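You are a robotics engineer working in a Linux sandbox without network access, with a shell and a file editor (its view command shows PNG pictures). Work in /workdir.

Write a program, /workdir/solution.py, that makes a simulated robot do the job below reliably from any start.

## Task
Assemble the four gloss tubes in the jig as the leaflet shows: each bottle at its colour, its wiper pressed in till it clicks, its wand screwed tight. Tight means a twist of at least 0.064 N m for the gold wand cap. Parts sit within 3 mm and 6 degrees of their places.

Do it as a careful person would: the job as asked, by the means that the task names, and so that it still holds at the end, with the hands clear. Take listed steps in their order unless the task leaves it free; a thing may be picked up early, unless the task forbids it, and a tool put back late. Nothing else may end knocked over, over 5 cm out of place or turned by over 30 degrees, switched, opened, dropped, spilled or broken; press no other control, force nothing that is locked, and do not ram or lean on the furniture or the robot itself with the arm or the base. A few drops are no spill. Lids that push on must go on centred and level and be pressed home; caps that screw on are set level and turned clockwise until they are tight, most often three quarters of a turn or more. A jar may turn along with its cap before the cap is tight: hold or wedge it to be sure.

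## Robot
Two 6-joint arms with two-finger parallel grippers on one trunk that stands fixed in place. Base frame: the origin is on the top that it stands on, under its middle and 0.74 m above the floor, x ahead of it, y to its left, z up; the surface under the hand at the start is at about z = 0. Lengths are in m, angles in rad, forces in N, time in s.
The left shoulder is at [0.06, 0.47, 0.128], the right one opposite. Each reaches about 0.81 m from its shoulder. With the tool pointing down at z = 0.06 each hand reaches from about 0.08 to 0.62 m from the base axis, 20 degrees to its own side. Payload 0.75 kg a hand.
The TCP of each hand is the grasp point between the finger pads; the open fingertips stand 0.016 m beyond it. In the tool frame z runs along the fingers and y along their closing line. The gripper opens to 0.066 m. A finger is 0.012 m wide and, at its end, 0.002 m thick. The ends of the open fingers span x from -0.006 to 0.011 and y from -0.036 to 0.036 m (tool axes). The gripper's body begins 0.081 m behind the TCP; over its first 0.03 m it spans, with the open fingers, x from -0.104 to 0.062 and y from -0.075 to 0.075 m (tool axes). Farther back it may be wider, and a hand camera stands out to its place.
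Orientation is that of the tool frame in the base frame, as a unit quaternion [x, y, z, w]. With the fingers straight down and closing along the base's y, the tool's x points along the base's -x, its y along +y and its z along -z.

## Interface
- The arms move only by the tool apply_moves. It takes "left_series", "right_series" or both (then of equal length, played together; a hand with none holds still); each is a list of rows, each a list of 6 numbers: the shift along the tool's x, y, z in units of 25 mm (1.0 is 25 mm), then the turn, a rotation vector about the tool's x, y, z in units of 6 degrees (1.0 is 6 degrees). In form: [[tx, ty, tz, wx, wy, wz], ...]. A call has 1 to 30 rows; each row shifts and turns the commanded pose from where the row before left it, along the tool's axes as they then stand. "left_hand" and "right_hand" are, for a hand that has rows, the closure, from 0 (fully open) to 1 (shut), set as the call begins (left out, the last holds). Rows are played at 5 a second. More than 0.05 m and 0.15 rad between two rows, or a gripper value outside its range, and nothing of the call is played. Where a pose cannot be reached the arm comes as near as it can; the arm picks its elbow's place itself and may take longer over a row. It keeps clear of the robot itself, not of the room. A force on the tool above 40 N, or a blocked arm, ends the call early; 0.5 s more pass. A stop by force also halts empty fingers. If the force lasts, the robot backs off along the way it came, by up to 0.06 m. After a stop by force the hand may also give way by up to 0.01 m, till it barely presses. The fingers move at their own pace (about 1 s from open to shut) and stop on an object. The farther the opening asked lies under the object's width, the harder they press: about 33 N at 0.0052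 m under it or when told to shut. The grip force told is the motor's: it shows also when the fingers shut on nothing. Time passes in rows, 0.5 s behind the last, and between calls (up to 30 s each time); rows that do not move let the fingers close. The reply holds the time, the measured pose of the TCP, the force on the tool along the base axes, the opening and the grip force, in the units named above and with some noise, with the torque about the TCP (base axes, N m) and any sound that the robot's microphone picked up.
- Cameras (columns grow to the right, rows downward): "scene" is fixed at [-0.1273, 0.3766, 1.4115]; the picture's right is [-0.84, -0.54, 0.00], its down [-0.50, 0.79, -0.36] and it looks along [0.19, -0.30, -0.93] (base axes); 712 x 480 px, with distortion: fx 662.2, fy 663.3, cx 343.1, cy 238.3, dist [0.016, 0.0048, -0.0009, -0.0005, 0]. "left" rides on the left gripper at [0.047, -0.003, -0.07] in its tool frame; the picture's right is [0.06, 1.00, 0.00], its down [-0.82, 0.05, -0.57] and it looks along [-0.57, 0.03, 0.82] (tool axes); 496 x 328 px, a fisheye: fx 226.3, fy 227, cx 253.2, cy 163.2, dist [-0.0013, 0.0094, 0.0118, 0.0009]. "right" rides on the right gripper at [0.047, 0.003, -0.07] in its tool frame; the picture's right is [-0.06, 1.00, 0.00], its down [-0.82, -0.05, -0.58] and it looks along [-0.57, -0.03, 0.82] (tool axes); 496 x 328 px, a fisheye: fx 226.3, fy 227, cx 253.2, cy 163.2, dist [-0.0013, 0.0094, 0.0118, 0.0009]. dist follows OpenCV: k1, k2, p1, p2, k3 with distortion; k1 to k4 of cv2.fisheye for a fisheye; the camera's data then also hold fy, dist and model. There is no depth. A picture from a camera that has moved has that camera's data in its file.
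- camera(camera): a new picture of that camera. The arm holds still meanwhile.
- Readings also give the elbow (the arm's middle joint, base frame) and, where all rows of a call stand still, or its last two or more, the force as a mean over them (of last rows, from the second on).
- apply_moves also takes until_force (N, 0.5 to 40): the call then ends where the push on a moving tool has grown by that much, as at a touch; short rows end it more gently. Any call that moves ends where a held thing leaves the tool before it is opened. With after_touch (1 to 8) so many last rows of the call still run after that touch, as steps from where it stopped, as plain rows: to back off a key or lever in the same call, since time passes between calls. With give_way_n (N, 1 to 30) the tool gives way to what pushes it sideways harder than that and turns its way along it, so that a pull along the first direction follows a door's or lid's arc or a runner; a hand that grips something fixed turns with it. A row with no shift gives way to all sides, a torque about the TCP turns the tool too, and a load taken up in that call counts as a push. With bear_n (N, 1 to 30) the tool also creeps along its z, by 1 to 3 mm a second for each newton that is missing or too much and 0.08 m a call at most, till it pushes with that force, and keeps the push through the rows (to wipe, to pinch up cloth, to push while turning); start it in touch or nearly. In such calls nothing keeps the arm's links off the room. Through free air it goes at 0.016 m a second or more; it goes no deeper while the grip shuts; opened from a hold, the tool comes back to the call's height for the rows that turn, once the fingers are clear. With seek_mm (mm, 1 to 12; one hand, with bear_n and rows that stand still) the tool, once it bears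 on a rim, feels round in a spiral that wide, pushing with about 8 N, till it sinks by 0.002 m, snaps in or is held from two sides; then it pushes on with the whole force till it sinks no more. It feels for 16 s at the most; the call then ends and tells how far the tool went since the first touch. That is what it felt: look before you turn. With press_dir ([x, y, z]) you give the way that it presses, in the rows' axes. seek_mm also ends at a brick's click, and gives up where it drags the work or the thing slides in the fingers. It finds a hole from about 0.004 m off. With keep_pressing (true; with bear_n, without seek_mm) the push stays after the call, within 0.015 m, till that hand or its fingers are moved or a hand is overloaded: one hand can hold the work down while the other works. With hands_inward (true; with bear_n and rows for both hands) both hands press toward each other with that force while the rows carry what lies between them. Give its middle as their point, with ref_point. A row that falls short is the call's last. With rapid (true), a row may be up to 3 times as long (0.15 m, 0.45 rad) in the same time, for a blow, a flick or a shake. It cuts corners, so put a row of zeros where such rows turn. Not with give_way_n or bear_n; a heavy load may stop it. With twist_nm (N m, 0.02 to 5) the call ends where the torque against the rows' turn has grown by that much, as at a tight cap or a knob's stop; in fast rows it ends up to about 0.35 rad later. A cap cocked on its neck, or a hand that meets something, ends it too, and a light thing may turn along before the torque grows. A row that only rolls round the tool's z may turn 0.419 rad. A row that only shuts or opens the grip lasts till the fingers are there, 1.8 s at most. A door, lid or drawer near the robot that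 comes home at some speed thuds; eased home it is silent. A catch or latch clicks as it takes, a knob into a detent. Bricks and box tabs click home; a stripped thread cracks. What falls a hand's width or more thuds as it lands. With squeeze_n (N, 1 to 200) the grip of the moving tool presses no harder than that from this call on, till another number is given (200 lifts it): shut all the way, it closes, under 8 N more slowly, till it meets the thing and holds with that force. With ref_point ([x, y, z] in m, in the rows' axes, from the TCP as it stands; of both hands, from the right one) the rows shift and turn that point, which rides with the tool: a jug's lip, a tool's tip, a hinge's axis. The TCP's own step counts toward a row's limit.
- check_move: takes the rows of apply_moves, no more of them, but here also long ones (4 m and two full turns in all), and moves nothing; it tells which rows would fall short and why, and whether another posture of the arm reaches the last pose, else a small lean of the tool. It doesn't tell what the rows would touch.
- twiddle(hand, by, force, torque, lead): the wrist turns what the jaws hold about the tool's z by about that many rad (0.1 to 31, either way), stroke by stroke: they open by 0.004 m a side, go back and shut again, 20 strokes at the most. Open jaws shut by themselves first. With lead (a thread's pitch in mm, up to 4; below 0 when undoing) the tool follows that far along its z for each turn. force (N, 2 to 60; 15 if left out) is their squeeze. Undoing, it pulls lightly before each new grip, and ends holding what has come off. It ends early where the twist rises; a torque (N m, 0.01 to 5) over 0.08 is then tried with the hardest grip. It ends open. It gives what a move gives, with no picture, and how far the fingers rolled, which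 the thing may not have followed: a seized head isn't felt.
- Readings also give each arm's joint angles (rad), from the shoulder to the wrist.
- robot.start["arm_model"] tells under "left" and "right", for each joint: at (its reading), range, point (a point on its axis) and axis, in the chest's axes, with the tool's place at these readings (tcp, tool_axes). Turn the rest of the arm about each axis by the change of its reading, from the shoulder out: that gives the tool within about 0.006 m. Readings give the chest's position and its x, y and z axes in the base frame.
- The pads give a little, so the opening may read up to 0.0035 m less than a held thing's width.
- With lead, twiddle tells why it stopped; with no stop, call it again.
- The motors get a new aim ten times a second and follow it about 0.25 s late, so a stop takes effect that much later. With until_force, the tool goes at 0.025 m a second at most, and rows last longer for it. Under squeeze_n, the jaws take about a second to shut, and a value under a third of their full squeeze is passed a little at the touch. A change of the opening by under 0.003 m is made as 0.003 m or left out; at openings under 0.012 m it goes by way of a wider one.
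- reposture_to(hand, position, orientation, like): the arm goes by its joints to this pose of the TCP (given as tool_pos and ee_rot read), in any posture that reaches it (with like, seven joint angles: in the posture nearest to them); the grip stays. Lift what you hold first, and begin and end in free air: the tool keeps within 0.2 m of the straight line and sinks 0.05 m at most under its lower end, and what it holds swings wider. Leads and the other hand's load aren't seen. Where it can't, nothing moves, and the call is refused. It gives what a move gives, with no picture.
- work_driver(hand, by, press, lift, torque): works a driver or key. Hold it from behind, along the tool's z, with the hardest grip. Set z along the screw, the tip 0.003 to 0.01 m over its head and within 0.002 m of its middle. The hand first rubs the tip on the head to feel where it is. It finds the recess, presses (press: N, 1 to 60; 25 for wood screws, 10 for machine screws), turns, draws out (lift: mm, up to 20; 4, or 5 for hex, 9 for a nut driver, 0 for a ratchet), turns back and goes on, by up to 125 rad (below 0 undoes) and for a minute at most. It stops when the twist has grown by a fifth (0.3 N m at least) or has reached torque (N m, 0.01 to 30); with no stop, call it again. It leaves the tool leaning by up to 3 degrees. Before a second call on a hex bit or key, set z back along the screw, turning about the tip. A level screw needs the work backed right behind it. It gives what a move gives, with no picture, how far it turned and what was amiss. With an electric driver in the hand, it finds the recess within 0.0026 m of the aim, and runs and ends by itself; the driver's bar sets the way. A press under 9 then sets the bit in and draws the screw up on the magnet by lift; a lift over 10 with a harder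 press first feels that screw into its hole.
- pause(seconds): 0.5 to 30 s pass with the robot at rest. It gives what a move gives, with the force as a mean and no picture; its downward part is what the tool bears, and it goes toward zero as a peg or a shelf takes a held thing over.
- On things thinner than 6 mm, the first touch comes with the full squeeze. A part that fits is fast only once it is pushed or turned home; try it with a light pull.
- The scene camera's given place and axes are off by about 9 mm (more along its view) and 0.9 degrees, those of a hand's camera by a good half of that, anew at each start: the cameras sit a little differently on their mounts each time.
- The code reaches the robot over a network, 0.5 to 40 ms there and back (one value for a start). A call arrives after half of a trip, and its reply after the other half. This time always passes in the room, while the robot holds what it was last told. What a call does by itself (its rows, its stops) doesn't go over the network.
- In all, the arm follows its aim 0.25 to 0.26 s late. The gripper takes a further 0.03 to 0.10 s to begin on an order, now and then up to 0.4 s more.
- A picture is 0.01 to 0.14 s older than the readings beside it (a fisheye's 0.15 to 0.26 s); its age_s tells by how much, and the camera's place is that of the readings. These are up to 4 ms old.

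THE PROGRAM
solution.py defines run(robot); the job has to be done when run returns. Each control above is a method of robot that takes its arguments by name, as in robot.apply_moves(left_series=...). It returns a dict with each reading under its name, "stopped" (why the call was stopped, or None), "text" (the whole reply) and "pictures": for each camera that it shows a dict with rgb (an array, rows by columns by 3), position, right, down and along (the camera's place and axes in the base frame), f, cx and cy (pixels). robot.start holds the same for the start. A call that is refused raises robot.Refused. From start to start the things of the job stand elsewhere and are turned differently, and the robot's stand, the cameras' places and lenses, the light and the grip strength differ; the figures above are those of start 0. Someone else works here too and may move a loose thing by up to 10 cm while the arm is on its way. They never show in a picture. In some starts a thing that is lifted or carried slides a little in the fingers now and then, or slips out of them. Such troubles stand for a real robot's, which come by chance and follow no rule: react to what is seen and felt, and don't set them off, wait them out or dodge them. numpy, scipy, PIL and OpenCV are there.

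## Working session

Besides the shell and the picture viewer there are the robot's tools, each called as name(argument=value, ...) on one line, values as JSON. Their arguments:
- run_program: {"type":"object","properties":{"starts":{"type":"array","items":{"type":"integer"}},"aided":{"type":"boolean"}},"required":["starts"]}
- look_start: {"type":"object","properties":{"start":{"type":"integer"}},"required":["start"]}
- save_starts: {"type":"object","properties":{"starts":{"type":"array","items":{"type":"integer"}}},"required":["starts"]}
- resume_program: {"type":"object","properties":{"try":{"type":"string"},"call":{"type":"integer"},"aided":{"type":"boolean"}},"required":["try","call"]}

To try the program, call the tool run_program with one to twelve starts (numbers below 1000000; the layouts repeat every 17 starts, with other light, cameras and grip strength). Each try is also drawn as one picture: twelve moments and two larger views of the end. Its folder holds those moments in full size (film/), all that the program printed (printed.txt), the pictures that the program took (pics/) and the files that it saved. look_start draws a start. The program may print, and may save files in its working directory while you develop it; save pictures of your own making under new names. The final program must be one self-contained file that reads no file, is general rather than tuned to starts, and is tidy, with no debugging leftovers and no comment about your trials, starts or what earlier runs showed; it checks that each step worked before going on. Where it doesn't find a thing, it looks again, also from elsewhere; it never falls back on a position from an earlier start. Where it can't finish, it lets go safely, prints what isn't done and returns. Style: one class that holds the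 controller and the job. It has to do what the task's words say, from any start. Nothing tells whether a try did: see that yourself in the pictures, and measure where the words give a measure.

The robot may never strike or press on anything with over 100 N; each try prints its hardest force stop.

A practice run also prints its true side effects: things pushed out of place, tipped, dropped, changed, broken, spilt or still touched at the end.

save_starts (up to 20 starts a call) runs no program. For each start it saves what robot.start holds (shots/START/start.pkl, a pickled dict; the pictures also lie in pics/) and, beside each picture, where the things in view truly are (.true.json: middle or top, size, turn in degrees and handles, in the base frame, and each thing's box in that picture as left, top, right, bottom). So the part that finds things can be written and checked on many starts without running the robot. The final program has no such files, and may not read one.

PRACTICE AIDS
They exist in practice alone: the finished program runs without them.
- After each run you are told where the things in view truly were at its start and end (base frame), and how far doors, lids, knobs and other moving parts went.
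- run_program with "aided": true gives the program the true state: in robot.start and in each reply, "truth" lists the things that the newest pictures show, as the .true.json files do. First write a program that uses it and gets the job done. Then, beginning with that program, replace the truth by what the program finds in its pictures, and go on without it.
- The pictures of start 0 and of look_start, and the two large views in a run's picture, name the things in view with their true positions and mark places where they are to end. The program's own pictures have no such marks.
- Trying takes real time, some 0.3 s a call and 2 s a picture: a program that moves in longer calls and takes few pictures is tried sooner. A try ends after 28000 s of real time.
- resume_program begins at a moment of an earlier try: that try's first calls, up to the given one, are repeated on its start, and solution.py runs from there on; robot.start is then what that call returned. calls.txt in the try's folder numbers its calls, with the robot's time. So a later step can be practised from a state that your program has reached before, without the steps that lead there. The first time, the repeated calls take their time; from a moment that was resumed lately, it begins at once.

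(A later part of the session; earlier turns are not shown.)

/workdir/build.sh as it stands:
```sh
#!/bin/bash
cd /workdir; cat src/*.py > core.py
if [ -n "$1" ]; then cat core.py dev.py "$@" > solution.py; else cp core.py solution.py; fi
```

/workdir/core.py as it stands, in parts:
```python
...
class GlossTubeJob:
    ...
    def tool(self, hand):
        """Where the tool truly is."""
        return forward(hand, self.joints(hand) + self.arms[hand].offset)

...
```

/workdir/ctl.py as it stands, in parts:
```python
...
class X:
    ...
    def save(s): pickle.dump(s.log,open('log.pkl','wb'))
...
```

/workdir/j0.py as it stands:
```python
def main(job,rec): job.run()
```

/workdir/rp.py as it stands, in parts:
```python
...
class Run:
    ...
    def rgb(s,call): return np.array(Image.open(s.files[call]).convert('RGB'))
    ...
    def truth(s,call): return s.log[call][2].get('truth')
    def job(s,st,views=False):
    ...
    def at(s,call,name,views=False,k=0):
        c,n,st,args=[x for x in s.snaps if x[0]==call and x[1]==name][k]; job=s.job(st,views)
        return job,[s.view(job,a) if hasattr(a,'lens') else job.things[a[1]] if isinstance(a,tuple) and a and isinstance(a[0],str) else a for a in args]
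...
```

```bash
cd /workdir && ./build.sh && cat > b1.py <<'E'
from rp import *
r=Run('018_start61')
for c in list(range(112,174)):
    n,kw,rd,_=r.log[c]
    if n=='apply_moves':
        print(c,len(kw['left_series']),np.array(rd['left_tool_pos'])*1e3,np.array(rd['left_ft_force']),np.array(rd['left_moment']),np.array(rd['left_joint angles']),rd['left_grip_width'])
job,(v,*_)=r.at(113,'see_in_hand')
print(r.truth(113))
print(job.tool('left'))
im=cv2.resize(r.rgb(113),None,fx=2,fy=2); Image.fromarray(im).save('viz/a.png')
E
OMP_NUM_THREADS=1 python b1.py | cut -c1-1500
```

```text
114 1 [325.2 -61.  110.1] [-0.7  1.1  0.9] [0.17 0.05 0.03] [ 1.07  0.78  0.    0.77  0.11  1.39 -0.55] 0.0232
115 1 [326.7 -60.1 104.7] [-6.6 13.1 -2.3] [-0.15 -0.05  0.01] [ 1.07  0.79  0.    0.77  0.11  1.39 -0.55] 0.0232
116 1 [327.1 -60.3 104.9] [-1.1  1.3 -3.6] [-0.1  -0.01 -0.02] [ 1.07  0.79  0.    0.77  0.11  1.39 -0.54] 0.0232
117 1 [327.5 -61.  110.5] [  4.9 -10.3   0.8] [ 0.2   0.03 -0.05] [ 1.07  0.78  0.    0.77  0.11  1.39 -0.54] 0.0232
118 1 [327.5 -60.9 111.6] [ 1.7 -3.1 -3.1] [-0.12 -0.14  0.03] [ 1.07  0.78  0.    0.77  0.11  1.39 -0.54] 0.0232
119 1 [328.6 -60.9 110.6] [  5.7 -10.2   2.2] [0.14 0.17 0.  ] [ 1.07  0.78  0.    0.78  0.11  1.38 -0.55] 0.0232
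120 1 [327.1 -60.1 104.3] [ 6.1 -9.5  2.1] [ 0.19  0.06 -0.02] [ 1.07  0.78  0.    0.8   0.11  1.36 -0.55] 0.0232
121 2 [327.1 -61.1 100.8] [-1.7  0.3 12. ] [ 0.38  0.18 -0.05] [ 1.07  0.78  0.    0.81  0.11  1.35 -0.55] 0.0232
122 2 [327.  -61.3 100.6] [-0.9  0.1 13.1] [ 0.3   0.19 -0.04] [ 1.07  0.77  0.    0.82  0.11  1.33 -0.55] 0.0232
123 1 [326.9 -61.5  99.2] [-5.4  7.6 -4.6] [-0.36 -0.03  0.01] [ 1.07  0.79  0.    0.8   0.11  1.36 -0.54] 0.0232
124 1 [326.8 -60.5 100.8] [ 3.  -6.6 -5.5] [-0.42 -0.31  0.07] [ 1.07  0.79  0.    0.8   0.11  1.36 -0.55] 0.0232
125 1 [326.4 -55.9 113.4] [ 1.  -1.8 -3.8] [-0.19 -0.07 -0.01] [ 1.07  0.76  0.    0.8   0.1   1.39 -0.55] 0.0232
126 1 [325.5 -57.3 111.2] [-7.5 10.7 -2.5] [ 0.04 -0.04  0.02] [ 1.07  0.77  0.    0.78  0.11  1.4  -0.55] 0.0232
127 1 [327.6 -59.2 109.9] [-6.3 12.9 -3.8] [-0.16 -0.12  0.05] [ 1.07  0.78  0.    0.77  0.11  1.4  -0.55] 0.0232
128 1 [327.8 -59.2 109.6] [-1.2  1.5  0.1] [ 0.   -0.04  0.01] [ 1.07  0.79  0.    0.76  0.11  1.4  -0.55] 0.0232
129 1 [327.2 -58.9 102. ] [  7.4 -13.5   2.8] [ 0.16  0.05 -0.02] [ 1.07  0.78  0.    0.8   0.11  1.37 -0.55] 0.0232
130 1 [327.  -58.5 103.2] [ 5.  -8.1 -0.7] [-0.16 -0.1   0.01] [ 1.07  0.78  0.    0.8   0.11  1.37 -0.55] 0.0232
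131 1 [325.6 -56.1 107.7] [  7.3 -15.2   1.5] [ 0.18  0.07 -0.01] [ 1.07  0.76  0.    0.83  0.11  1.36 -0.56] 0.0232
132 1 [326.2 -57.2 107.5] [  5.6 -11.    0.5] [ 0.18  0.13 -0.04] [ 1.07  0.76  0.    0.83  0.11  1.35 -0.56] 0.0232
133 2 [326.  -56.6 103.4] [-3.3  4.5  7.7] [ 0.19  0.15 -0.05] [ 1.06  0.75  0.    0.85  0.12  1.33 -0.55] 0.0232
134 1 [325.1 -54.5 105.9] [-5.5  9.8 -3.5] [-0.14 -0.09 -0.03] [ 1.06  0.75  0.    0.84  0.12  1.35 -0.55] 0.0232
135 1 [327.6 -60.6 110. ] [-6.4 12.4 -3.7] [-0.17 -0.03  0.02] [ 1.07  0.79  0.    0.76  0.1   1.4  -0.54] 0.0232
136 1 [326.4 -63.6 110.2] [-5.2  8.8 -1.6] [ 0.04 -0.04  0.04] [ 1.07  0.8   0.    0.73  0.11  1.41 -0.54] 0.0232
137 1 [325.7 -62.6 103.7] [  8.7 -13.4   2.2] [ 0.19  0.11 -0.01] [ 1.07  0.8   0.    0.76  0.11  1.4  -0.55] 0.0232
138 1 [327.2 -63.  105.2] [  5.6 -11.1   0.7] [ 0.03  0.05 -0.03] [ 1.07  0.79  0.    0.77  0.11  1.37 -0.54] 0.0232
139 2 [327.3 -62.  101.2] [-1.2  4.1  9.3] [ 0.04 -0.01  0.  ] [ 1.07  0.78  0.    0.8   0.11  1.35 -0.55] 0.0232
140 2 [327.1 -62.4 101. ] [-0.4  3.4 14.2] [ 0.35  0.13 -0.05] [ 1.07  0.78  0.    0.81  0.11  1.35 -0.55] 0.0232
141 1 [326.7 -61.5 107.5] [-4.7 10.4 -2.9] [-0.22 -0.04 -0.09] [ 1.07  0.79  0.    0.76  0.1   1.39 -0.54] 0.0232
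142 1 [323.4 -59.  107.6] [  6.9 -13.9   1.7] [ 0.16  0.02 -0.03] [ 1.07  0.77  0.    0.8   0.11  1.38 -0.55] 0.0232
143 1 [324.1 -58.3 109.4] [ 5.6 -7.8 -0.6] [ 0.15  0.06 -0.01] [ 1.07  0.77  0.    0.8   0.11  1.38 -0.54] 0.0232
144 1 [325.1 -58.9 111.6] [ 4.  -8.8 -0.2] [ 0.12  0.08 -0.02] [ 1.07  0.76  0.    0.81  0.1   1.37 -0.54] 0.0232
145 1 [324.9 -59.2 112. ] [  7.5 -14.1   1.5] [0.18 0.05 0.  ] [ 1.07  0.76  0.    0.81  0.1   1.36 -0.54] 0.0232
146 1 [323.1 -59.2 111.7] [  6.2 -11.5   1. ] [0.11 0.01 0.03] [ 1.07  0.76  0.    0.81  0.11  1.36 -0.54] 0.0232
147 1 [323.2 -61.3 108.6] [-3.2  4.6  0.4] [0.2  0.03 0.  ] [ 1.07  0.76  0.    0.81  0.11  1.35 -0.55] 0.0232
148 1 [324.8 -59.1 104.5] [-3.4  6.5  0.1] [-0.16 -0.06  0.02] [ 1.07  0.77  0.    0.81  0.1   1.36 -0.54] 0.0232
149 2 [325.3 -60.3 102.3] [ 3.5 -5.9 13.7] [ 0.44  0.14 -0.01] [ 1.07  0.76  0.    0.83  0.11  1.33 -0.54] 0.0232
150 1 [324.9 -59.  106.6] [-6.8 11.3 -2.8] [-0.15 -0.09  0.04] [ 1.07  0.77  0.    0.81  0.11  1.36 -0.54] 0.0232
151 1 [327.4 -61.1 108.8] [-6.9 12.7 -3.6] [-0.19 -0.1   0.05] [ 1.07  0.79  0.    0.75  0.11  1.4  -0.54] 0.0232
152 1 [330.  -61.5 111.1] [-7.3 12.6 -3.5] [-0.12  0.    0.04] [ 1.07  0.8   0.    0.74  0.1   1.41 -0.54] 0.0232
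153 1 [330.  -61.7 111.2] [-1.5  2.7  0. ] [ 0.18  0.03 -0.03] [ 1.07  0.8   0.    0.74  0.1   1.41 -0.54] 0.0232
154 1 [328.6 -62.  111.3] [-7.2 11.3 -3.9] [-0.14 -0.11  0.03] [ 1.07  0.8   0.    0.74  0.11  1.41 -0.54] 0.0232
155 1 [328.6 -61.6 104.1] [  7.9 -14.3   1.9] [ 0.17  0.07 -0.06] [ 1.06  0.8   0.    0.76  0.12  1.39 -0.55] 0.0232
156 2 [328.2 -62.8 101.6] [  7.  -13.9   3.7] [0.15 0.19 0.01] [ 1.07  0.79  0.    0.79  0.12  1.36 -0.55] 0.0232
157 1 [329.3 -63.  115.5] [-2.4  3.5 -4.8] [-0.12 -0.14  0.  ] [ 1.07  0.79  0.    0.74  0.11  1.4  -0.55] 0.0232
158 1 [325.3 -62.5 110. ] [  7.3 -13.8   2.2] [ 0.1   0.12 -0.05] [ 1.07  0.78  0.    0.77  0.1   1.38 -0.54] 0.0232
159 1 [324.5 -61.3 110.2] [  7.8 -14.6   2.1] [0.22 0.07 0.  ] [ 1.07  0.78  0.    0.78  0.1   1.38 -0.54] 0.0232
160 1 [323.7 -62.  104.4] [ 2.5 -2.6  2.8] [ 0.21  0.03 -0.03] [ 1.07  0.78  0.    0.79  0.11  1.37 -0.54] 0.0232
161 2 [323.6 -63.5 103.8] [  7.1 -12.2   4.2] [0.2  0.14 0.05] [ 1.07  0.78  0.    0.81  0.11  1.35 -0.55] 0.0232
162 1 [323.  -64.3 114.5] [-1.   2.2 -3.9] [-0.16 -0.15  0.01] [ 1.08  0.78  0.    0.77  0.11  1.38 -0.54] 0.0232
163 1 [327.2 -58.7 110.8] [-1.8  1.3  1. ] [-0.19 -0.07  0.04] [ 1.06  0.78  0.    0.77  0.12  1.4  -0.55] 0.0232
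164 1 [328.7 -59.  108.2] [-0.6  0.9  2.1] [0.17 0.11 0.01] [ 1.06  0.79  0.    0.77  0.11  1.39 -0.55] 0.0232
165 1 [330.1 -58.8 109.7] [  5.4 -10.9   0.5] [ 0.15  0.09 -0.01] [ 1.06  0.78  0.    0.77  0.11  1.39 -0.55] 0.0232
166 1 [330.5 -59.6 112.4] [ 3.6 -5.7 -1.8] [-0.04 -0.08  0.01] [ 1.06  0.78  0.    0.77  0.11  1.39 -0.55] 0.0232
167 1 [329.2 -60.2 113.1] [ 5.3 -9.3 -0.4] [-0.12 -0.14  0.03] [ 1.06  0.78  0.    0.77  0.12  1.39 -0.55] 0.0232
168 1 [331.2 -59.5 109.9] [  6.5 -11.    1.1] [ 0.14  0.14 -0.01] [ 1.06  0.78  0.    0.78  0.11  1.38 -0.55] 0.0232
169 1 [328.9 -59.  102.8] [ 5.6 -8.7 -0.5] [ 0.01 -0.05 -0.02] [ 1.06  0.78  0.    0.81  0.12  1.36 -0.55] 0.0232
170 1 [328.1 -58.1 103.1] [  6.  -12.6   0.6] [0.14 0.03 0.02] [ 1.06  0.78  0.    0.81  0.12  1.36 -0.56] 0.0232
171 1 [328.1 -58.1 104.4] [ 2.4 -3.8 -2.5] [ 0.01  0.01 -0.02] [ 1.06  0.77  0.    0.81  0.12  1.36 -0.56] 0.0232
172 2 [328.8 -60.8 102.3] [ 3.1 -3.8 13.5] [ 0.41  0.19 -0.06] [ 1.06  0.78  0.    0.81  0.12  1.34 -0.55] 0.0232
173 1 [328.9 -61.  106. ] [-5.  11.2 -3.1] [-0.2  -0.03  0.01] [ 1.06  0.78  0.    0.79  0.12  1.37 -0.55] 0.0232
[{'name': 'capping jig', 'centre': [0.318, 0.023, 0.017], 'size': [0.24, 0.066, 0.034], 'yaw': -90.0, 'tilt': 0, 'foot_top_z': [0.0, 0.034]}, {'name': 'pink gloss bottle', 'centre': [0.445, 0.148, 0.037], 'size': [0.024, 0.024, 0.073], 'yaw': -85.0, 'tilt': 0, 'foot_top_z': [0.0, 0.073]}, {'name': 'red gloss bottle', 'centre': [0.306, 0.294, 0.043], 'size': [0.024, 0.024, 0.073], 'yaw': -90.0, 'tilt': 0, 'foot_top_z': [0.006, 0.079]}, {'name': 'orange gloss bottle', 'centre': [0.306, 0.23, 0.043], 'size': [0.024, 0.024, 0.073], 'yaw': -90.0, 'tilt': 0, 'foot_top_z': [0.006, 0.079]}, {'name': 'purple gloss bottle', 'centre': [0.326, -0.063, 0.081], 'size':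 [0.024, 0.024, 0.073], 'yaw': 180.0, 'tilt': 1, 'foot_top_z': [0.044, 0.118]}, {'name': 'neck wiper', 'centre': [0.235, -0.181, 0.006], 'size': [0.016, 0.016, 0.012], 'yaw': 16.0, 'tilt': 0, 'foot_top_z': [0.0, 0.013]}, {'name': 'gold wand cap', 'centre': [0.341, -0.142, 0.011], 'size': [0.022, 0.022, 0.087], 'yaw': -33.0, 'tilt': 90, 'foot_top_z': [0.0, 0.022]}, {'name': 'neck wiper', 'centre': [0.191, -0.357, 0.006], 'size': [0.016, 0.016, 0.012], 'yaw': -24.0, 'tilt': 0, 'foot_top_z': [0.0, 0.013]}, {'name': 'gold wand cap', 'centre': [0.445, -0.219, 0.01], 'size': [0.022, 0.022, 0.087], 'yaw': 177.0, 'tilt': 88, 'foot_top_z': [-0.002, 0.023]}, {'name': 'neck wiper', 'centre': [0.21, -0.225, 0.006], 'size': [0.016, 0.016, 0.012], 'yaw': -49.0, 'tilt': 0, 'foot_top_z': [0.0, 0.013]}, {'name': 'neck wiper', 'centre': [0.205
[[-0.    1.    0.02  0.33]
 [ 0.97  0.   -0.24 -0.06]
 [-0.24  0.02 -0.97  0.11]
 [ 0.    0.    0.    1.  ]]
```

View /workdir/runs/018_start61/film.png

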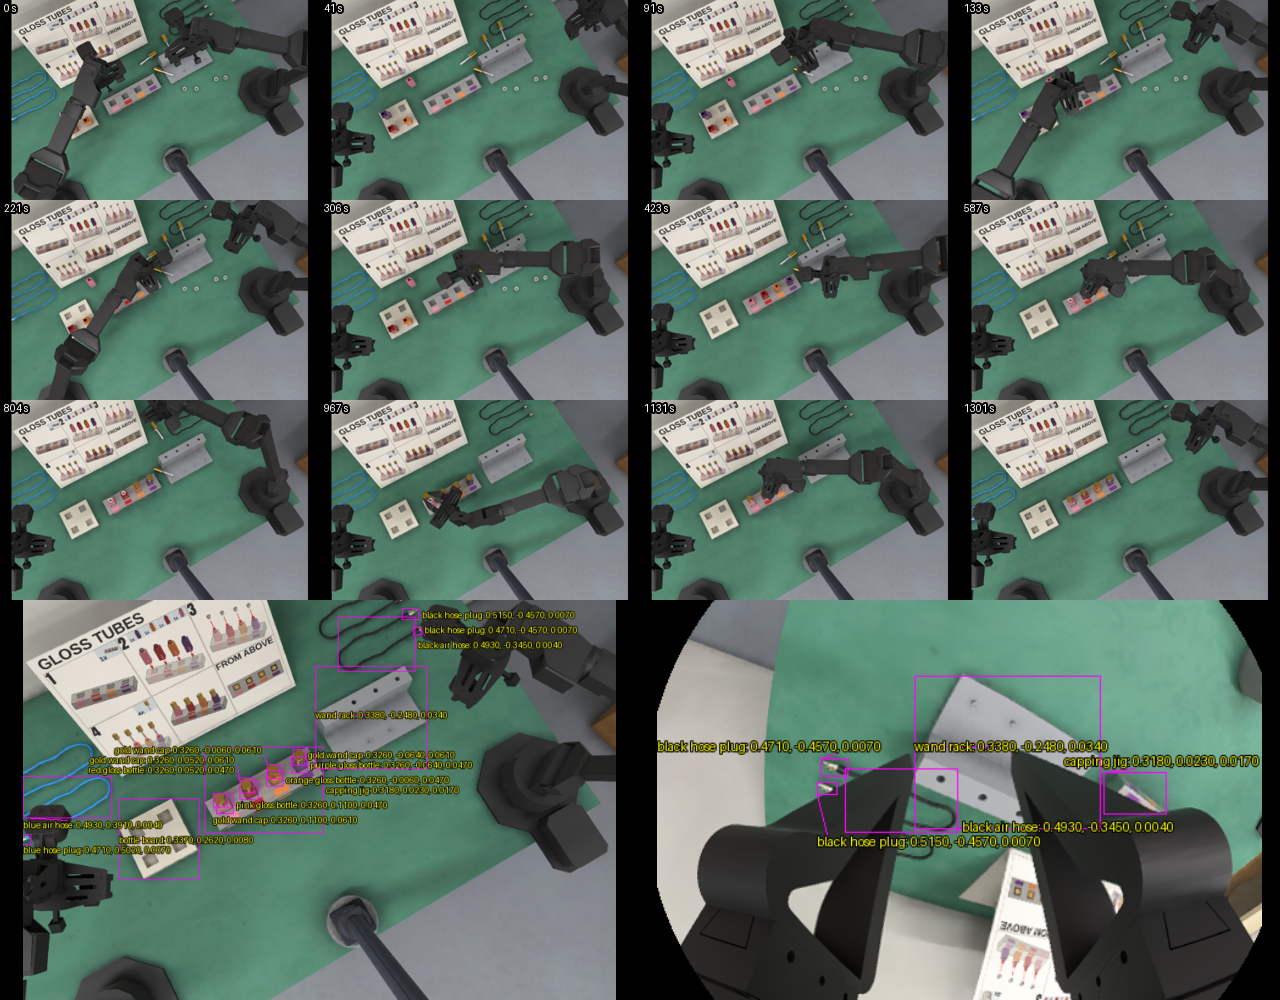

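```bash
cd /workdir && ./build.sh && cmp core.py solution.py && md5sum solution.py && cp solution.py sol_019.py
```

```text
5e1280d6ba8146dd22697fad99c9dcff  solution.py
```

run_program(starts=[70,71,72,73,74,75,76,77,78,79])

```text
start 70: the program ran to its end; ended at 1174 s after 901 calls; force stops 0; side effects: none; picture: runs/019_start70/film.png
truly, at the start (base frame, m): capping jig middle [0.268, 0.073, 0.017], turned -90.0 degrees; pink gloss bottle middle [0.393, 0.169, 0.037], turned -35.0 degrees; red gloss bottle middle [0.257, 0.358, 0.043], turned -95.0 degrees; orange gloss bottle middle [0.251, 0.295, 0.043], turned -95.0 degrees; purple gloss bottle middle [0.321, 0.353, 0.043], turned -95.0 degrees; gold wand cap middle [0.307, -0.344, 0.011], turned 157.0 degrees; neck wiper middle [0.146, -0.232, 0.006], turned -161.0 degrees; gold wand cap middle [0.37, -0.164, 0.01], turned -78.0 degrees; neck wiper middle [0.115, -0.279, 0.006], turned 179.0 degrees; gold wand cap middle [0.223, -0.359, 0.01], turned -174.0 degrees; neck wiper middle [0.187, -0.205, 0.006], turned -102.0 degrees; gold wand cap middle [0.124, -0.081, 0.01], turned 71.0 degrees; wand rack middle [0.288, -0.198, 0.034], turned -90.0 degrees; black air hose middle [0.443, -0.295, 0.004]; black air hose middle [0.528, -0.295, 0.004]; black hose plug middle [0.421, -0.407, 0.007], turned 0.0 degrees
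truly, at the end (base frame, m): capping jig middle [0.268, 0.073, 0.017], turned -90.0 degrees; pink gloss bottle middle [0.276, 0.16, 0.047], turned -91.0 degrees; red gloss bottle middle [0.276, 0.102, 0.047], turned -91.0 degrees; orange gloss bottle middle [0.276, 0.044, 0.047], turned -90.0 degrees; purple gloss bottle middle [0.276, -0.014, 0.047], turned 180.0 degrees; gold wand cap middle [0.276, 0.044, 0.061], turned -144.0 degrees; gold wand cap middle [0.276, 0.16, 0.061], turned -177.0 degrees; gold wand cap middle [0.276, -0.014, 0.061], turned -148.0 degrees; gold wand cap middle [0.276, 0.102, 0.061], turned -154.0 degrees; bottle board middle [0.284, 0.324, 0.008], turned -95.0 degrees; wand rack middle [0.288, -0.198, 0.034], turned -90.0 degrees; black hose plug middle [0.421, -0.407, 0.007], turned 0.0 degrees; blue air hose middle [0.443, 0.44, 0.004]; black air hose middle [0.443, -0.295, 0.004]; black hose plug middle [0.465, -0.407, 0.007], turned 0.0 degrees; blue hose plug middle [0.421, 0.552, 0.007], turned 180.0 degrees
The purple tube is finished.
The orange tube is finished.
The red tube is finished.
The pink tube is finished.

start 71: the program ran to its end; ended at 1173 s after 927 calls; force stops 0; side effects: none; picture: runs/019_start71/film.png
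truly, at the start (base frame, m): capping jig middle [0.268, 0.073, 0.017], turned -90.0 degrees; pink gloss bottle middle [0.383, 0.367, 0.037], turned -17.0 degrees; red gloss bottle middle [0.248, 0.468, 0.037], turned -122.0 degrees; orange gloss bottle middle [0.255, 0.291, 0.043], turned -85.0 degrees; purple gloss bottle middle [0.314, 0.36, 0.043], turned -85.0 degrees; neck wiper middle [0.164, -0.044, 0.006], turned -7.0 degrees; gold wand cap middle [0.404, 0.089, 0.012], turned 136.0 degrees; neck wiper middle [0.146, -0.172, 0.006], turned 100.0 degrees; gold wand cap middle [0.363, -0.292, 0.012], turned 128.0 degrees; neck wiper middle [0.152, -0.281, 0.006], turned -119.0 degrees; gold wand cap middle [0.367, -0.36, 0.011], turned 35.0 degrees; neck wiper middle [0.253, -0.276, 0.014], turned -90.0 degrees; gold wand cap middle [0.349, -0.131, 0.056], turned -136.0 degrees; wand rack middle [0.288, -0.198, 0.034], turned -90.0 degrees; bottle board middle [0.285, 0.326, 0.008], turned -85.0 degrees; gloss tube leaflet middle [0.534, 0.049, 0.133], turned -102.0 degrees
truly, at the end (base frame, m): capping jig middle [0.268, 0.073, 0.017], turned -90.0 degrees; pink gloss bottle middle [0.276, 0.16, 0.047], turned -91.0 degrees; red gloss bottle middle [0.276, 0.102, 0.047], turned 180.0 degrees; orange gloss bottle middle [0.276, 0.044, 0.047], turned -90.0 degrees; purple gloss bottle middle [0.276, -0.014, 0.047], turned 179.0 degrees; gold wand cap middle [0.276, 0.102, 0.061], turned 63.0 degrees; gold wand cap middle [0.276, 0.16, 0.061], turned 116.0 degrees; gold wand cap middle [0.276, 0.044, 0.061], turned 100.0 degrees; gold wand cap middle [0.276, -0.014, 0.061], turned -91.0 degrees; bottle board middle [0.284, 0.326, 0.008], turned -85.0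 degrees; wand rack middle [0.286, -0.199, 0.034], turned -90.0 degrees; black hose plug middle [0.421, -0.407, 0.007], turned 0.0 degrees; blue air hose middle [0.443, 0.441, 0.004]; black air hose middle [0.443, -0.295, 0.004]; black hose plug middle [0.465, -0.407, 0.007], turned 0.0 degrees; blue hose plug middle [0.421, 0.552, 0.007], turned 180.0 degrees
The purple tube is finished.
The orange tube is finished.
The red tube is finished.
The pink tube is finished.

start 72: the program ran to its end; ended at 1395 s after 1042 calls; force stops 0; side effects: none; picture: runs/019_start72/film.png
truly, at the start (base frame, m): capping jig middle [0.268, 0.073, 0.017], turned -90.0 degrees; pink gloss bottle middle [0.354, 0.208, 0.037], turned 33.0 degrees; red gloss bottle middle [0.18, 0.392, 0.037], turned 62.0 degrees; orange gloss bottle middle [0.123, 0.296, 0.037], turned -2.0 degrees; purple gloss bottle middle [0.326, 0.357, 0.043], turned -88.0 degrees; neck wiper middle [0.16, -0.066, 0.006], turned 81.0 degrees; gold wand cap middle [0.283, -0.095, 0.011], turned 157.0 degrees; neck wiper middle [0.237, -0.2, 0.014], turned -176.0 degrees; gold wand cap middle [0.307, -0.365, 0.01], turned 144.0 degrees; neck wiper middle [0.152, -0.314, 0.006], turned 133.0 degrees; gold wand cap middle [0.371, -0.161, 0.011], turned -13.0 degrees; neck wiper middle [0.154, -0.234, 0.006], turned -95.0 degrees; gold wand cap middle [0.38, -0.336, 0.011], turned -95.0 degrees; wand rack middle [0.288, -0.198, 0.034], turned -90.0 degrees; gloss tube leaflet middle [0.539, 0.033, 0.133], turned -92.0 degrees; bottle board middle [0.295, 0.324, 0.008], turned -88.0 degrees
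truly, at the end (base frame, m): capping jig middle [0.274, 0.072, 0.017], turned -93.0 degrees; pink gloss bottle middle [0.287, 0.158, 0.047], turned -4.0 degrees; red gloss bottle middle [0.283, 0.1, 0.047], turned 86.0 degrees; orange gloss bottle middle [0.28, 0.042, 0.047], turned -3.0 degrees; purple gloss bottle middle [0.277, -0.016, 0.047], turned 177.0 degrees; gold wand cap middle [0.287, 0.158, 0.061], turned 138.0 degrees; gold wand cap middle [0.277, -0.016, 0.061], turned -152.0 degrees; gold wand cap middle [0.283, 0.1, 0.061], turned -147.0 degrees; gold wand cap middle [0.28, 0.042, 0.061], turned -156.0 degrees; bottle board middle [0.295, 0.324, 0.008], turned -88.0 degrees; wand rack middle [0.288, -0.197, 0.034], turned -90.0 degrees; black hose plug middle [0.421, -0.407, 0.007], turned 0.0 degrees; blue air hose middle [0.443, 0.441, 0.004]; black air hose middle [0.443, -0.295, 0.004]; black hose plug middle [0.465, -0.407, 0.007], turned 0.0 degrees; blue hose plug middle [0.421, 0.552, 0.007], turned 180.0 degrees
Setback: the wiper is not between the fingers
Setback: the red tube's cap didn't come tight
The purple tube is finished.
The orange tube is finished.
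The red tube is finished.
The pink tube is finished.

start 73: the program ran to its end; ended at 1310 s after 948 calls; force stops 0; side effects: none; picture: runs/019_start73/film.png
truly, at the start (base frame, m): capping jig middle [0.218, 0.023, 0.017], turned -90.0 degrees; pink gloss bottle middle [0.331, 0.189, 0.037], turned -1.0 degrees; red gloss bottle middle [0.192, 0.301, 0.043], turned -83.0 degrees; orange gloss bottle middle [0.199, 0.237, 0.043], turned -83.0 degrees; purple gloss bottle middle [0.255, 0.309, 0.043], turned -83.0 degrees; neck wiper middle [0.133, -0.107, 0.006], turned 71.0 degrees; gold wand cap middle [0.372, -0.242, 0.011], turned 112.0 degrees; neck wiper middle [0.105, -0.231, 0.006], turned -34.0 degrees; gold wand cap middle [0.294, 0.096, 0.011], turned -30.0 degrees; neck wiper middle [0.108, -0.276, 0.006], turned -105.0 degrees; gold wand cap middle [0.099, -0.198, 0.011], turned 46.0 degrees; neck wiper middle [0.165, -0.301, 0.014], turned -167.0 degrees; gold wand cap middle [0.368, -0.093, 0.011], turned 30.0 degrees; gloss tube leaflet middle [0.482, 0.017, 0.133], turned -85.0 degrees; wand rack middle [0.214, -0.248, 0.034], turned -91.0 degrees; black air hose middle [0.393, -0.345, 0.004]
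truly, at the end (base frame, m): capping jig middle [0.22, 0.022, 0.017], turned -91.0 degrees; pink gloss bottle middle [0.229, 0.109, 0.047], turned -2.0 degrees; red gloss bottle middle [0.228, 0.051, 0.047], turned -91.0 degrees; orange gloss bottle middle [0.227, -0.007, 0.047], turned -92.0 degrees; purple gloss bottle middle [0.227, -0.065, 0.047], turned 178.0 degrees; gold wand cap middle [0.229, 0.109, 0.061], turned -101.0 degrees; gold wand cap middle [0.228, 0.051, 0.061], turned 50.0 degrees; gold wand cap middle [0.227, -0.007, 0.061], turned -88.0 degrees; gold wand cap middle [0.227, -0.065, 0.061], turned 64.0 degrees; wand rack middle [0.214, -0.248, 0.034], turned -91.0 degrees; bottle board middle [0.226, 0.275, 0.008], turned -83.0 degrees; blue air hose middle [0.393, 0.39, 0.004]; black air hose middle [0.393, -0.345, 0.004]; black hose plug middle [0.371, -0.457, 0.007], turned 0.0 degrees; blue hose plug middle [0.371, 0.502, 0.007], turned 180.0 degrees; black hose plug middle [0.415, -0.457, 0.007], turned 0.0 degrees
Setback: the wiper is not between the fingers
The purple tube is finished.
The orange tube is finished.
The red tube is finished.
The pink tube is finished.

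start 74: the program ran to its end; ended at 1284 s after 1026 calls; force stops 0; side effects: none; picture: runs/019_start74/film.png
truly, at the start (base frame, m): capping jig middle [0.268, 0.073, 0.017], turned -90.0 degrees; pink gloss bottle middle [0.349, 0.194, 0.037], turned -95.0 degrees; red gloss bottle middle [0.256, 0.344, 0.043], turned -90.0 degrees; orange gloss bottle middle [0.122, 0.271, 0.037], turned 74.0 degrees; purple gloss bottle middle [0.32, 0.344, 0.043], turned -90.0 degrees; neck wiper middle [0.199, -0.134, 0.006], turned 152.0 degrees; gold wand cap middle [0.357, -0.347, 0.01], turned -25.0 degrees; neck wiper middle [0.253, -0.172, 0.014], turned -90.0 degrees; gold wand cap middle [0.268, -0.069, 0.01], turned 171.0 degrees; neck wiper middle [0.234, -0.253, 0.014], turned -32.0 degrees; gold wand cap middle [0.355, 0.11, 0.011], turned -30.0 degrees; neck wiper middle [0.25, -0.289, 0.014], turned 85.0 degrees; gold wand cap middle [0.284, -0.123, 0.019], turned 37.0 degrees; gloss tube leaflet middle [0.524, 0.062, 0.133], turned -99.0 degrees; wand rack middle [0.288, -0.198, 0.034], turned -90.0 degrees; black air hose middle [0.443, -0.295, 0.004]
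truly, at the end (base frame, m): capping jig middle [0.268, 0.073, 0.017], turned -90.0 degrees; pink gloss bottle middle [0.276, 0.16, 0.047], turned -91.0 degrees; red gloss bottle middle [0.276, 0.102, 0.047], turned -91.0 degrees; orange gloss bottle middle [0.276, 0.044, 0.047], turned 89.0 degrees; purple gloss bottle middle [0.276, -0.014, 0.047], turned 180.0 degrees; gold wand cap middle [0.276, 0.102, 0.061], turned -158.0 degrees; gold wand cap middle [0.276, 0.16, 0.061], turned -179.0 degrees; gold wand cap middle [0.276, 0.044, 0.061], turned -149.0 degrees; gold wand cap middle [0.276, -0.014, 0.061], turned -127.0 degrees; bottle board middle [0.288, 0.312, 0.008], turned -90.0 degrees; wand rack middle [0.287, -0.199, 0.034], turned -90.0 degrees; black hose plug middle [0.421, -0.407, 0.007], turned 0.0 degrees; blue air hose middle [0.443, 0.44, 0.004]; black air hose middle [0.443, -0.295, 0.004]; black hose plug middle [0.465, -0.407, 0.007], turned 0.0 degrees; blue hose plug middle [0.421, 0.552, 0.007], turned 180.0 degrees
The purple tube is finished.
The orange tube is finished.
The red tube is finished.
The pink tube is finished.

start 75: the program ran to its end; ended at 1218 s after 988 calls; force stops 1, the hardest at 42 N; side effects: none; picture: runs/019_start75/film.png
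truly, at the start (base frame, m): capping jig middle [0.318, 0.023, 0.017], turned -90.0 degrees; pink gloss bottle middle [0.395, 0.222, 0.043], turned -73.0 degrees; red gloss bottle middle [0.156, 0.334, 0.037], turned 28.0 degrees; orange gloss bottle middle [0.186, 0.165, 0.037], turned -43.0 degrees; purple gloss bottle middle [0.377, 0.283, 0.043], turned -73.0 degrees; neck wiper middle [0.14, -0.13, 0.006], turned -100.0 degrees; gold wand cap middle [0.421, -0.313, 0.011], turned 146.0 degrees; neck wiper middle [0.281, -0.204, 0.014], turned -171.0 degrees; gold wand cap middle [0.33, -0.386, 0.011], turned -67.0 degrees; neck wiper middle [0.164, -0.381, 0.006], turned -64.0 degrees; gold wand cap middle [0.415, -0.349, 0.011], turned 137.0 degrees; neck wiper middle [0.215, -0.284, 0.006], turned 53.0 degrees; gold wand cap middle [0.378, -0.04, 0.011], turned 144.0 degrees; wand rack middle [0.338, -0.248, 0.034], turned -90.0 degrees; black air hose middle [0.493, -0.345, 0.004]; gloss tube leaflet middle [0.573, 0.047, 0.133], turned -89.0 degrees
truly, at the end (base frame, m): capping jig middle [0.318, 0.023, 0.017], turned -90.0 degrees; pink gloss bottle middle [0.326, 0.11, 0.047], turned -91.0 degrees; red gloss bottle middle [0.326, 0.052, 0.047], turned -91.0 degrees; orange gloss bottle middle [0.326, -0.006, 0.047], turned -90.0 degrees; purple gloss bottle middle [0.326, -0.064, 0.047], turned -91.0 degrees; gold wand cap middle [0.326, -0.006, 0.061], turned 170.0 degrees; gold wand cap middle [0.326, 0.11, 0.061], turned -160.0 degrees; gold wand cap middle [0.326, 0.052, 0.061], turned 48.0 degrees; gold wand cap middle [0.326, -0.064, 0.061], turned 138.0 degrees; wand rack middle [0.338, -0.248, 0.034], turned -90.0 degrees; bottle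 board middle [0.353, 0.244, 0.008], turned -73.0 degrees; blue air hose middle [0.493, 0.39, 0.004]; black hose plug middle [0.471, -0.457, 0.007], turned 0.0 degrees; black air hose middle [0.493, -0.345, 0.004]; blue hose plug middle [0.471, 0.502, 0.007], turned 180.0 degrees; black hose plug middle [0.515, -0.457, 0.007], turned 0.0 degrees
The purple tube is finished.
The orange tube is finished.
The red tube is finished.
The pink tube is finished.

start 76: the program ran to its end; ended at 1249 s after 950 calls; force stops 0; side effects: none; picture: runs/019_start76/film.png
truly, at the start (base frame, m): capping jig middle [0.268, 0.073, 0.017], turned -90.0 degrees; pink gloss bottle middle [0.372, 0.205, 0.037], turned -28.0 degrees; red gloss bottle middle [0.243, 0.342, 0.043], turned -79.0 degrees; orange gloss bottle middle [0.255, 0.279, 0.043], turned -79.0 degrees; purple gloss bottle middle [0.306, 0.354, 0.043], turned -79.0 degrees; neck wiper middle [0.153, -0.05, 0.006], turned -153.0 degrees; gold wand cap middle [0.405, -0.131, 0.011], turned -120.0 degrees; neck wiper middle [0.124, -0.318, 0.006], turned 58.0 degrees; gold wand cap middle [0.319, -0.313, 0.011], turned 89.0 degrees; neck wiper middle [0.154, -0.242, 0.006], turned -12.0 degrees; gold wand cap middle [0.379, 0.115, 0.01], turned 17.0 degrees; neck wiper middle [0.216, -0.276, 0.006], turned 87.0 degrees; gold wand cap middle [0.418, -0.053, 0.01], turned -82.0 degrees; wand rack middle [0.288, -0.198, 0.034], turned -90.0 degrees; gloss tube leaflet middle [0.538, 0.087, 0.133], turned -85.0 degrees; black air hose middle [0.443, -0.295, 0.004]
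truly, at the end (base frame, m): capping jig middle [0.268, 0.073, 0.017], turned -90.0 degrees; pink gloss bottle middle [0.276, 0.16, 0.047], turned -90.0 degrees; red gloss bottle middle [0.276, 0.102, 0.047], turned -91.0 degrees; orange gloss bottle middle [0.276, 0.044, 0.047], turned -90.0 degrees; purple gloss bottle middle [0.276, -0.014, 0.047], turned 180.0 degrees; gold wand cap middle [0.276, 0.044, 0.061], turned -57.0 degrees; gold wand cap middle [0.276, 0.102, 0.061], turned -144.0 degrees; gold wand cap middle [0.276, 0.16, 0.061], turned -158.0 degrees; gold wand cap middle [0.276, -0.014, 0.061], turned 147.0 degrees; bottle board middle [0.278, 0.316, 0.008], turned -79.0 degrees; wand rack middle [0.288, -0.197, 0.034], turned -90.0 degrees; black hose plug middle [0.421, -0.407, 0.007], turned 0.0 degrees; blue air hose middle [0.443, 0.441, 0.004]; black air hose middle [0.443, -0.295, 0.004]; black hose plug middle [0.465, -0.407, 0.007], turned 0.0 degrees; blue hose plug middle [0.421, 0.552, 0.007], turned 180.0 degrees
The purple tube is finished.
The orange tube is finished.
The red tube is finished.
The pink tube is finished.

start 77: the program ran to its end; ended at 1455 s after 1041 calls; force stops 0; side effects: none; picture: runs/019_start77/film.png
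truly, at the start (base frame, m): capping jig middle [0.168, 0.073, 0.017], turned -90.0 degrees; pink gloss bottle middle [0.22, 0.28, 0.043], turned -90.0 degrees; red gloss bottle middle [-0.038, 0.302, 0.037], turned 1.0 degrees; orange gloss bottle middle [0.053, 0.178, 0.037], turned -14.0 degrees; purple gloss bottle middle [0.22, 0.344, 0.043], turned -90.0 degrees; neck wiper middle [0.182, -0.149, 0.014], turned 81.0 degrees; gold wand cap middle [0.163, -0.257, 0.019], turned 144.0 degrees; neck wiper middle [0.087, -0.291, 0.006], turned 141.0 degrees; gold wand cap middle [0.284, -0.312, 0.011], turned -129.0 degrees; neck wiper middle [0.119, -0.333, 0.006], turned -160.0 degrees; gold wand cap middle [0.294, -0.1, 0.011], turned -28.0 degrees; neck wiper middle [0.019, -0.282, 0.006], turned -144.0 degrees; gold wand cap middle [0.317, -0.194, 0.011], turned 74.0 degrees; gloss tube leaflet middle [0.418, 0.077, 0.133], turned -86.0 degrees; black hose plug middle [0.365, -0.407, 0.007], turned 0.0 degrees; black hose plug middle [0.406, -0.407, 0.007], turned 0.0 degrees
truly, at the end (base frame, m): capping jig middle [0.168, 0.073, 0.017], turned -90.0 degrees; pink gloss bottle middle [0.176, 0.16, 0.047], turned -91.0 degrees; red gloss bottle middle [0.176, 0.102, 0.047], turned -1.0 degrees; orange gloss bottle middle [0.176, 0.044, 0.047], turned -1.0 degrees; purple gloss bottle middle [0.176, -0.014, 0.047], turned -91.0 degrees; gold wand cap middle [0.176, 0.16, 0.061], turned -174.0 degrees; gold wand cap middle [0.176, 0.102, 0.061], turned -51.0 degrees; gold wand cap middle [0.176, -0.014, 0.061], turned 35.0 degrees; gold wand cap middle [0.176, 0.044, 0.061], turned 65.0 degrees; black hose plug middle [0.321, -0.407, 0.007], turned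 0.0 degrees; bottle board middle [0.187, 0.312, 0.008], turned -90.0 degrees; black air hose middle [0.343, -0.295, 0.004]; black hose plug middle [0.365, -0.407, 0.007], turned 0.0 degrees; blue air hose middle [0.343, 0.44, 0.004]; wand rack middle [0.176, -0.2, 0.034], turned -88.0 degrees; black hose plug middle [0.406, -0.407, 0.007], turned 0.0 degrees
Setback: the wand has slid in the fingers
The purple tube is finished.
The orange tube is finished.
The red tube is finished.
The pink tube is finished.

start 78: the program ran to its end; ended at 1213 s after 974 calls; force stops 0; side effects: none; picture: runs/019_start78/film.png
truly, at the start (base frame, m): capping jig middle [0.318, 0.023, 0.017], turned -90.0 degrees; pink gloss bottle middle [0.445, 0.147, 0.037], turned -85.0 degrees; red gloss bottle middle [0.306, 0.294, 0.043], turned -90.0 degrees; orange gloss bottle middle [0.306, 0.23, 0.043], turned -90.0 degrees; purple gloss bottle middle [0.37, 0.294, 0.043], turned -90.0 degrees; neck wiper middle [0.235, -0.181, 0.006], turned 16.0 degrees; gold wand cap middle [0.341, -0.142, 0.011], turned -33.0 degrees; neck wiper middle [0.191, -0.357, 0.006], turned -24.0 degrees; gold wand cap middle [0.445, -0.219, 0.01], turned 177.0 degrees; neck wiper middle [0.21, -0.225, 0.006], turned -49.0 degrees; gold wand cap middle [0.463, -0.304, 0.011], turned 79.0 degrees; neck wiper middle [0.205, -0.32, 0.006], turned 56.0 degrees; gold wand cap middle [0.427, -0.111, 0.01], turned 99.0 degrees; wand rack middle [0.338, -0.248, 0.034], turned -90.0 degrees; bottle board middle [0.338, 0.262, 0.008], turned -90.0 degrees; gloss tube leaflet middle [0.588, 0.062, 0.133], turned -90.0 degrees
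truly, at the end (base frame, m): capping jig middle [0.318, 0.023, 0.017], turned -90.0 degrees; pink gloss bottle middle [0.326, 0.11, 0.047], turned -91.0 degrees; red gloss bottle middle [0.326, 0.052, 0.047], turned 180.0 degrees; orange gloss bottle middle [0.326, -0.006, 0.047], turned -91.0 degrees; purple gloss bottle middle [0.326, -0.064, 0.047], turned 180.0 degrees; gold wand cap middle [0.326, 0.11, 0.061], turned -127.0 degrees; gold wand cap middle [0.326, -0.006, 0.061], turned 179.0 degrees; gold wand cap middle [0.326, -0.064, 0.061], turned 79.0 degrees; gold wand cap middle [0.326, 0.052, 0.061], turned -150.0 degrees; wand rack middle [0.338, -0.248, 0.034], turned -90.0 degrees; bottle board middle [0.337, 0.262, 0.008], turned -90.0 degrees; black hose plug middle [0.471, -0.457, 0.007], turned 0.0 degrees; black air hose middle [0.493, -0.345, 0.004]; blue air hose middle [0.493, 0.39, 0.004]; blue hose plug middle [0.471, 0.502, 0.007], turned 180.0 degrees; black hose plug middle [0.515, -0.457, 0.007], turned 0.0 degrees
The purple tube is finished.
The orange tube is finished.
The red tube is finished.
The pink tube is finished.

start 79: the program ran to its end; ended at 1226 s after 925 calls; force stops 0; side effects: none; picture: runs/019_start79/film.png
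truly, at the start (base frame, m): capping jig middle [0.168, 0.073, 0.017], turned -90.0 degrees; pink gloss bottle middle [0.223, 0.282, 0.043], turned -87.0 degrees; red gloss bottle middle [-0.055, 0.32, 0.037], turned -115.0 degrees; orange gloss bottle middle [0.069, 0.208, 0.037], turned 131.0 degrees; purple gloss bottle middle [0.219, 0.345, 0.043], turned -87.0 degrees; neck wiper middle [0.07, -0.051, 0.006], turned 44.0 degrees; gold wand cap middle [0.111, 0.175, 0.01], turned 47.0 degrees; neck wiper middle [0.153, -0.172, 0.014], turned -90.0 degrees; gold wand cap middle [0.34, -0.248, 0.011], turned 28.0 degrees; neck wiper middle [0.068, -0.185, 0.006], turned 71.0 degrees; gold wand cap middle [0.087, -0.11, 0.01], turned -12.0 degrees; neck wiper middle [0.064, -0.294, 0.006], turned -155.0 degrees; gold wand cap middle [0.214, -0.352, 0.01], turned -4.0 degrees; gloss tube leaflet middle [0.431, 0.089, 0.133], turned -85.0 degrees; wand rack middle [0.188, -0.198, 0.034], turned -90.0 degrees; black air hose middle [0.343, -0.295, 0.004]
truly, at the end (base frame, m): capping jig middle [0.168, 0.073, 0.017], turned -90.0 degrees; pink gloss bottle middle [0.176, 0.16, 0.047], turned -92.0 degrees; red gloss bottle middle [0.176, 0.102, 0.047], turned -90.0 degrees; orange gloss bottle middle [0.176, 0.044, 0.047], turned 179.0 degrees; purple gloss bottle middle [0.176, -0.014, 0.047], turned -91.0 degrees; gold wand cap middle [0.176, -0.014, 0.061], turned 41.0 degrees; gold wand cap middle [0.176, 0.044, 0.061], turned -159.0 degrees; gold wand cap middle [0.176, 0.16, 0.061], turned -173.0 degrees; gold wand cap middle [0.176, 0.102, 0.061], turned -50.0 degrees; bottle board middle [0.188, 0.312, 0.008], turned -86.0 degrees; black hose plug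 middle [0.321, -0.409, 0.007], turned 4.0 degrees; blue air hose middle [0.343, 0.44, 0.004]; black air hose middle [0.339, -0.296, 0.004]; black hose plug middle [0.368, -0.407, 0.007], turned 2.0 degrees; wand rack middle [0.188, -0.2, 0.034], turned -89.0 degrees; black hose plug middle [0.406, -0.407, 0.007], turned 0.0 degrees
The purple tube is finished.
The orange tube is finished.
The red tube is finished.
The pink tube is finished.
```

```bash
cd /workdir; ls runs/019_start72 | head -20; head -c 1500 runs/019_start72/calls.txt; echo; grep -n -i -E "stop|force" runs/019_start75/calls.txt | head
```

```text
calls.txt
film
film.png
pics
printed.txt
solution.py
1 2.0 s apply_moves
2 4.3 s apply_moves
3 6.2 s apply_moves
4 7.2 s pause
5 7.2 s camera
6 9.1 s apply_moves
7 10.1 s pause
8 10.1 s camera
9 12.4 s apply_moves
10 13.5 s pause
11 13.5 s camera
12 16.1 s apply_moves
13 17.1 s pause
14 17.2 s camera
15 19.4 s apply_moves
16 20.4 s pause
17 20.4 s camera
18 22.5 s apply_moves
19 23.5 s pause
20 23.5 s camera
21 26.3 s apply_moves
22 27.3 s pause
23 27.3 s camera
24 29.4 s apply_moves
25 30.4 s pause
26 30.4 s camera
27 34.2 s apply_moves
28 36.0 s apply_moves
29 37.0 s pause
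30 37.0 s camera
31 38.7 s apply_moves
32 39.7 s pause
33 39.7 s camera
34 42.0 s apply_moves
35 43.1 s pause
36 43.1 s camera
37 45.8 s apply_moves
38 46.8 s pause
39 46.8 s camera
40 49.0 s apply_moves
41 50.0 s pause
42 50.0 s camera
43 52.1 s apply_moves
44 53.1 s pause
45 53.2 s camera
46 55.9 s apply_moves
47 56.9 s pause
48 56.9 s camera
49 59.1 s apply_moves
50 60.1 s pause
51 60.1 s camera
52 73.0 s apply_moves
53 74.1 s pause
54 74.1 s camera
55 76.0 s apply_moves
56 77.0 s pause
57 77.0 s camera
58 78.7 s apply_moves
59 79.7 s pause
60 79.7 s camera
61 83.6 s apply_moves
62 84.6 s pause
63 84.7 s camera
64 87.7 s apply_moves
65 88.8 s pause
66 88.8 s camera
67 92.0 s apply_moves
68 93.0 s pause
69 93.0 s camera
70 96.0 s apply_moves
71 97.0 s pause
72 97.0 s camera
73 102.7 s apply_moves
74 105.1 s apply_moves
75 106.1 s pause
76 106.1 s camera
77 108.0 s apply_moves
78 109.0 s pause
79 109.0 s camera
80 111.4 s apply_moves
81 112.4 s pause
82 11
```

View /workdir/runs/019_start72/film.png

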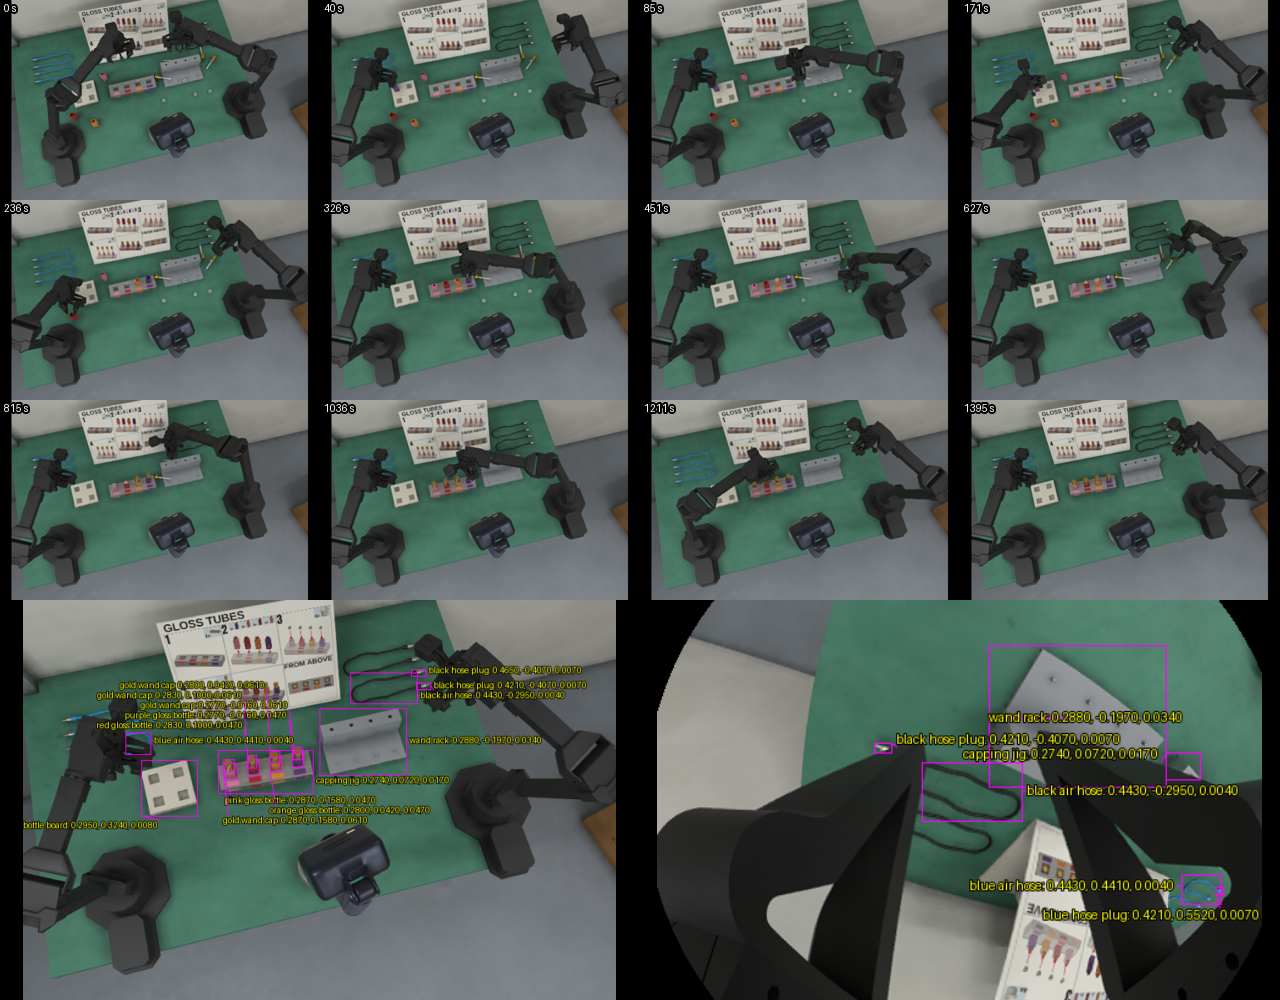

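```bash
cd /workdir && ./build.sh j0.py
```

```text
(no output)
```

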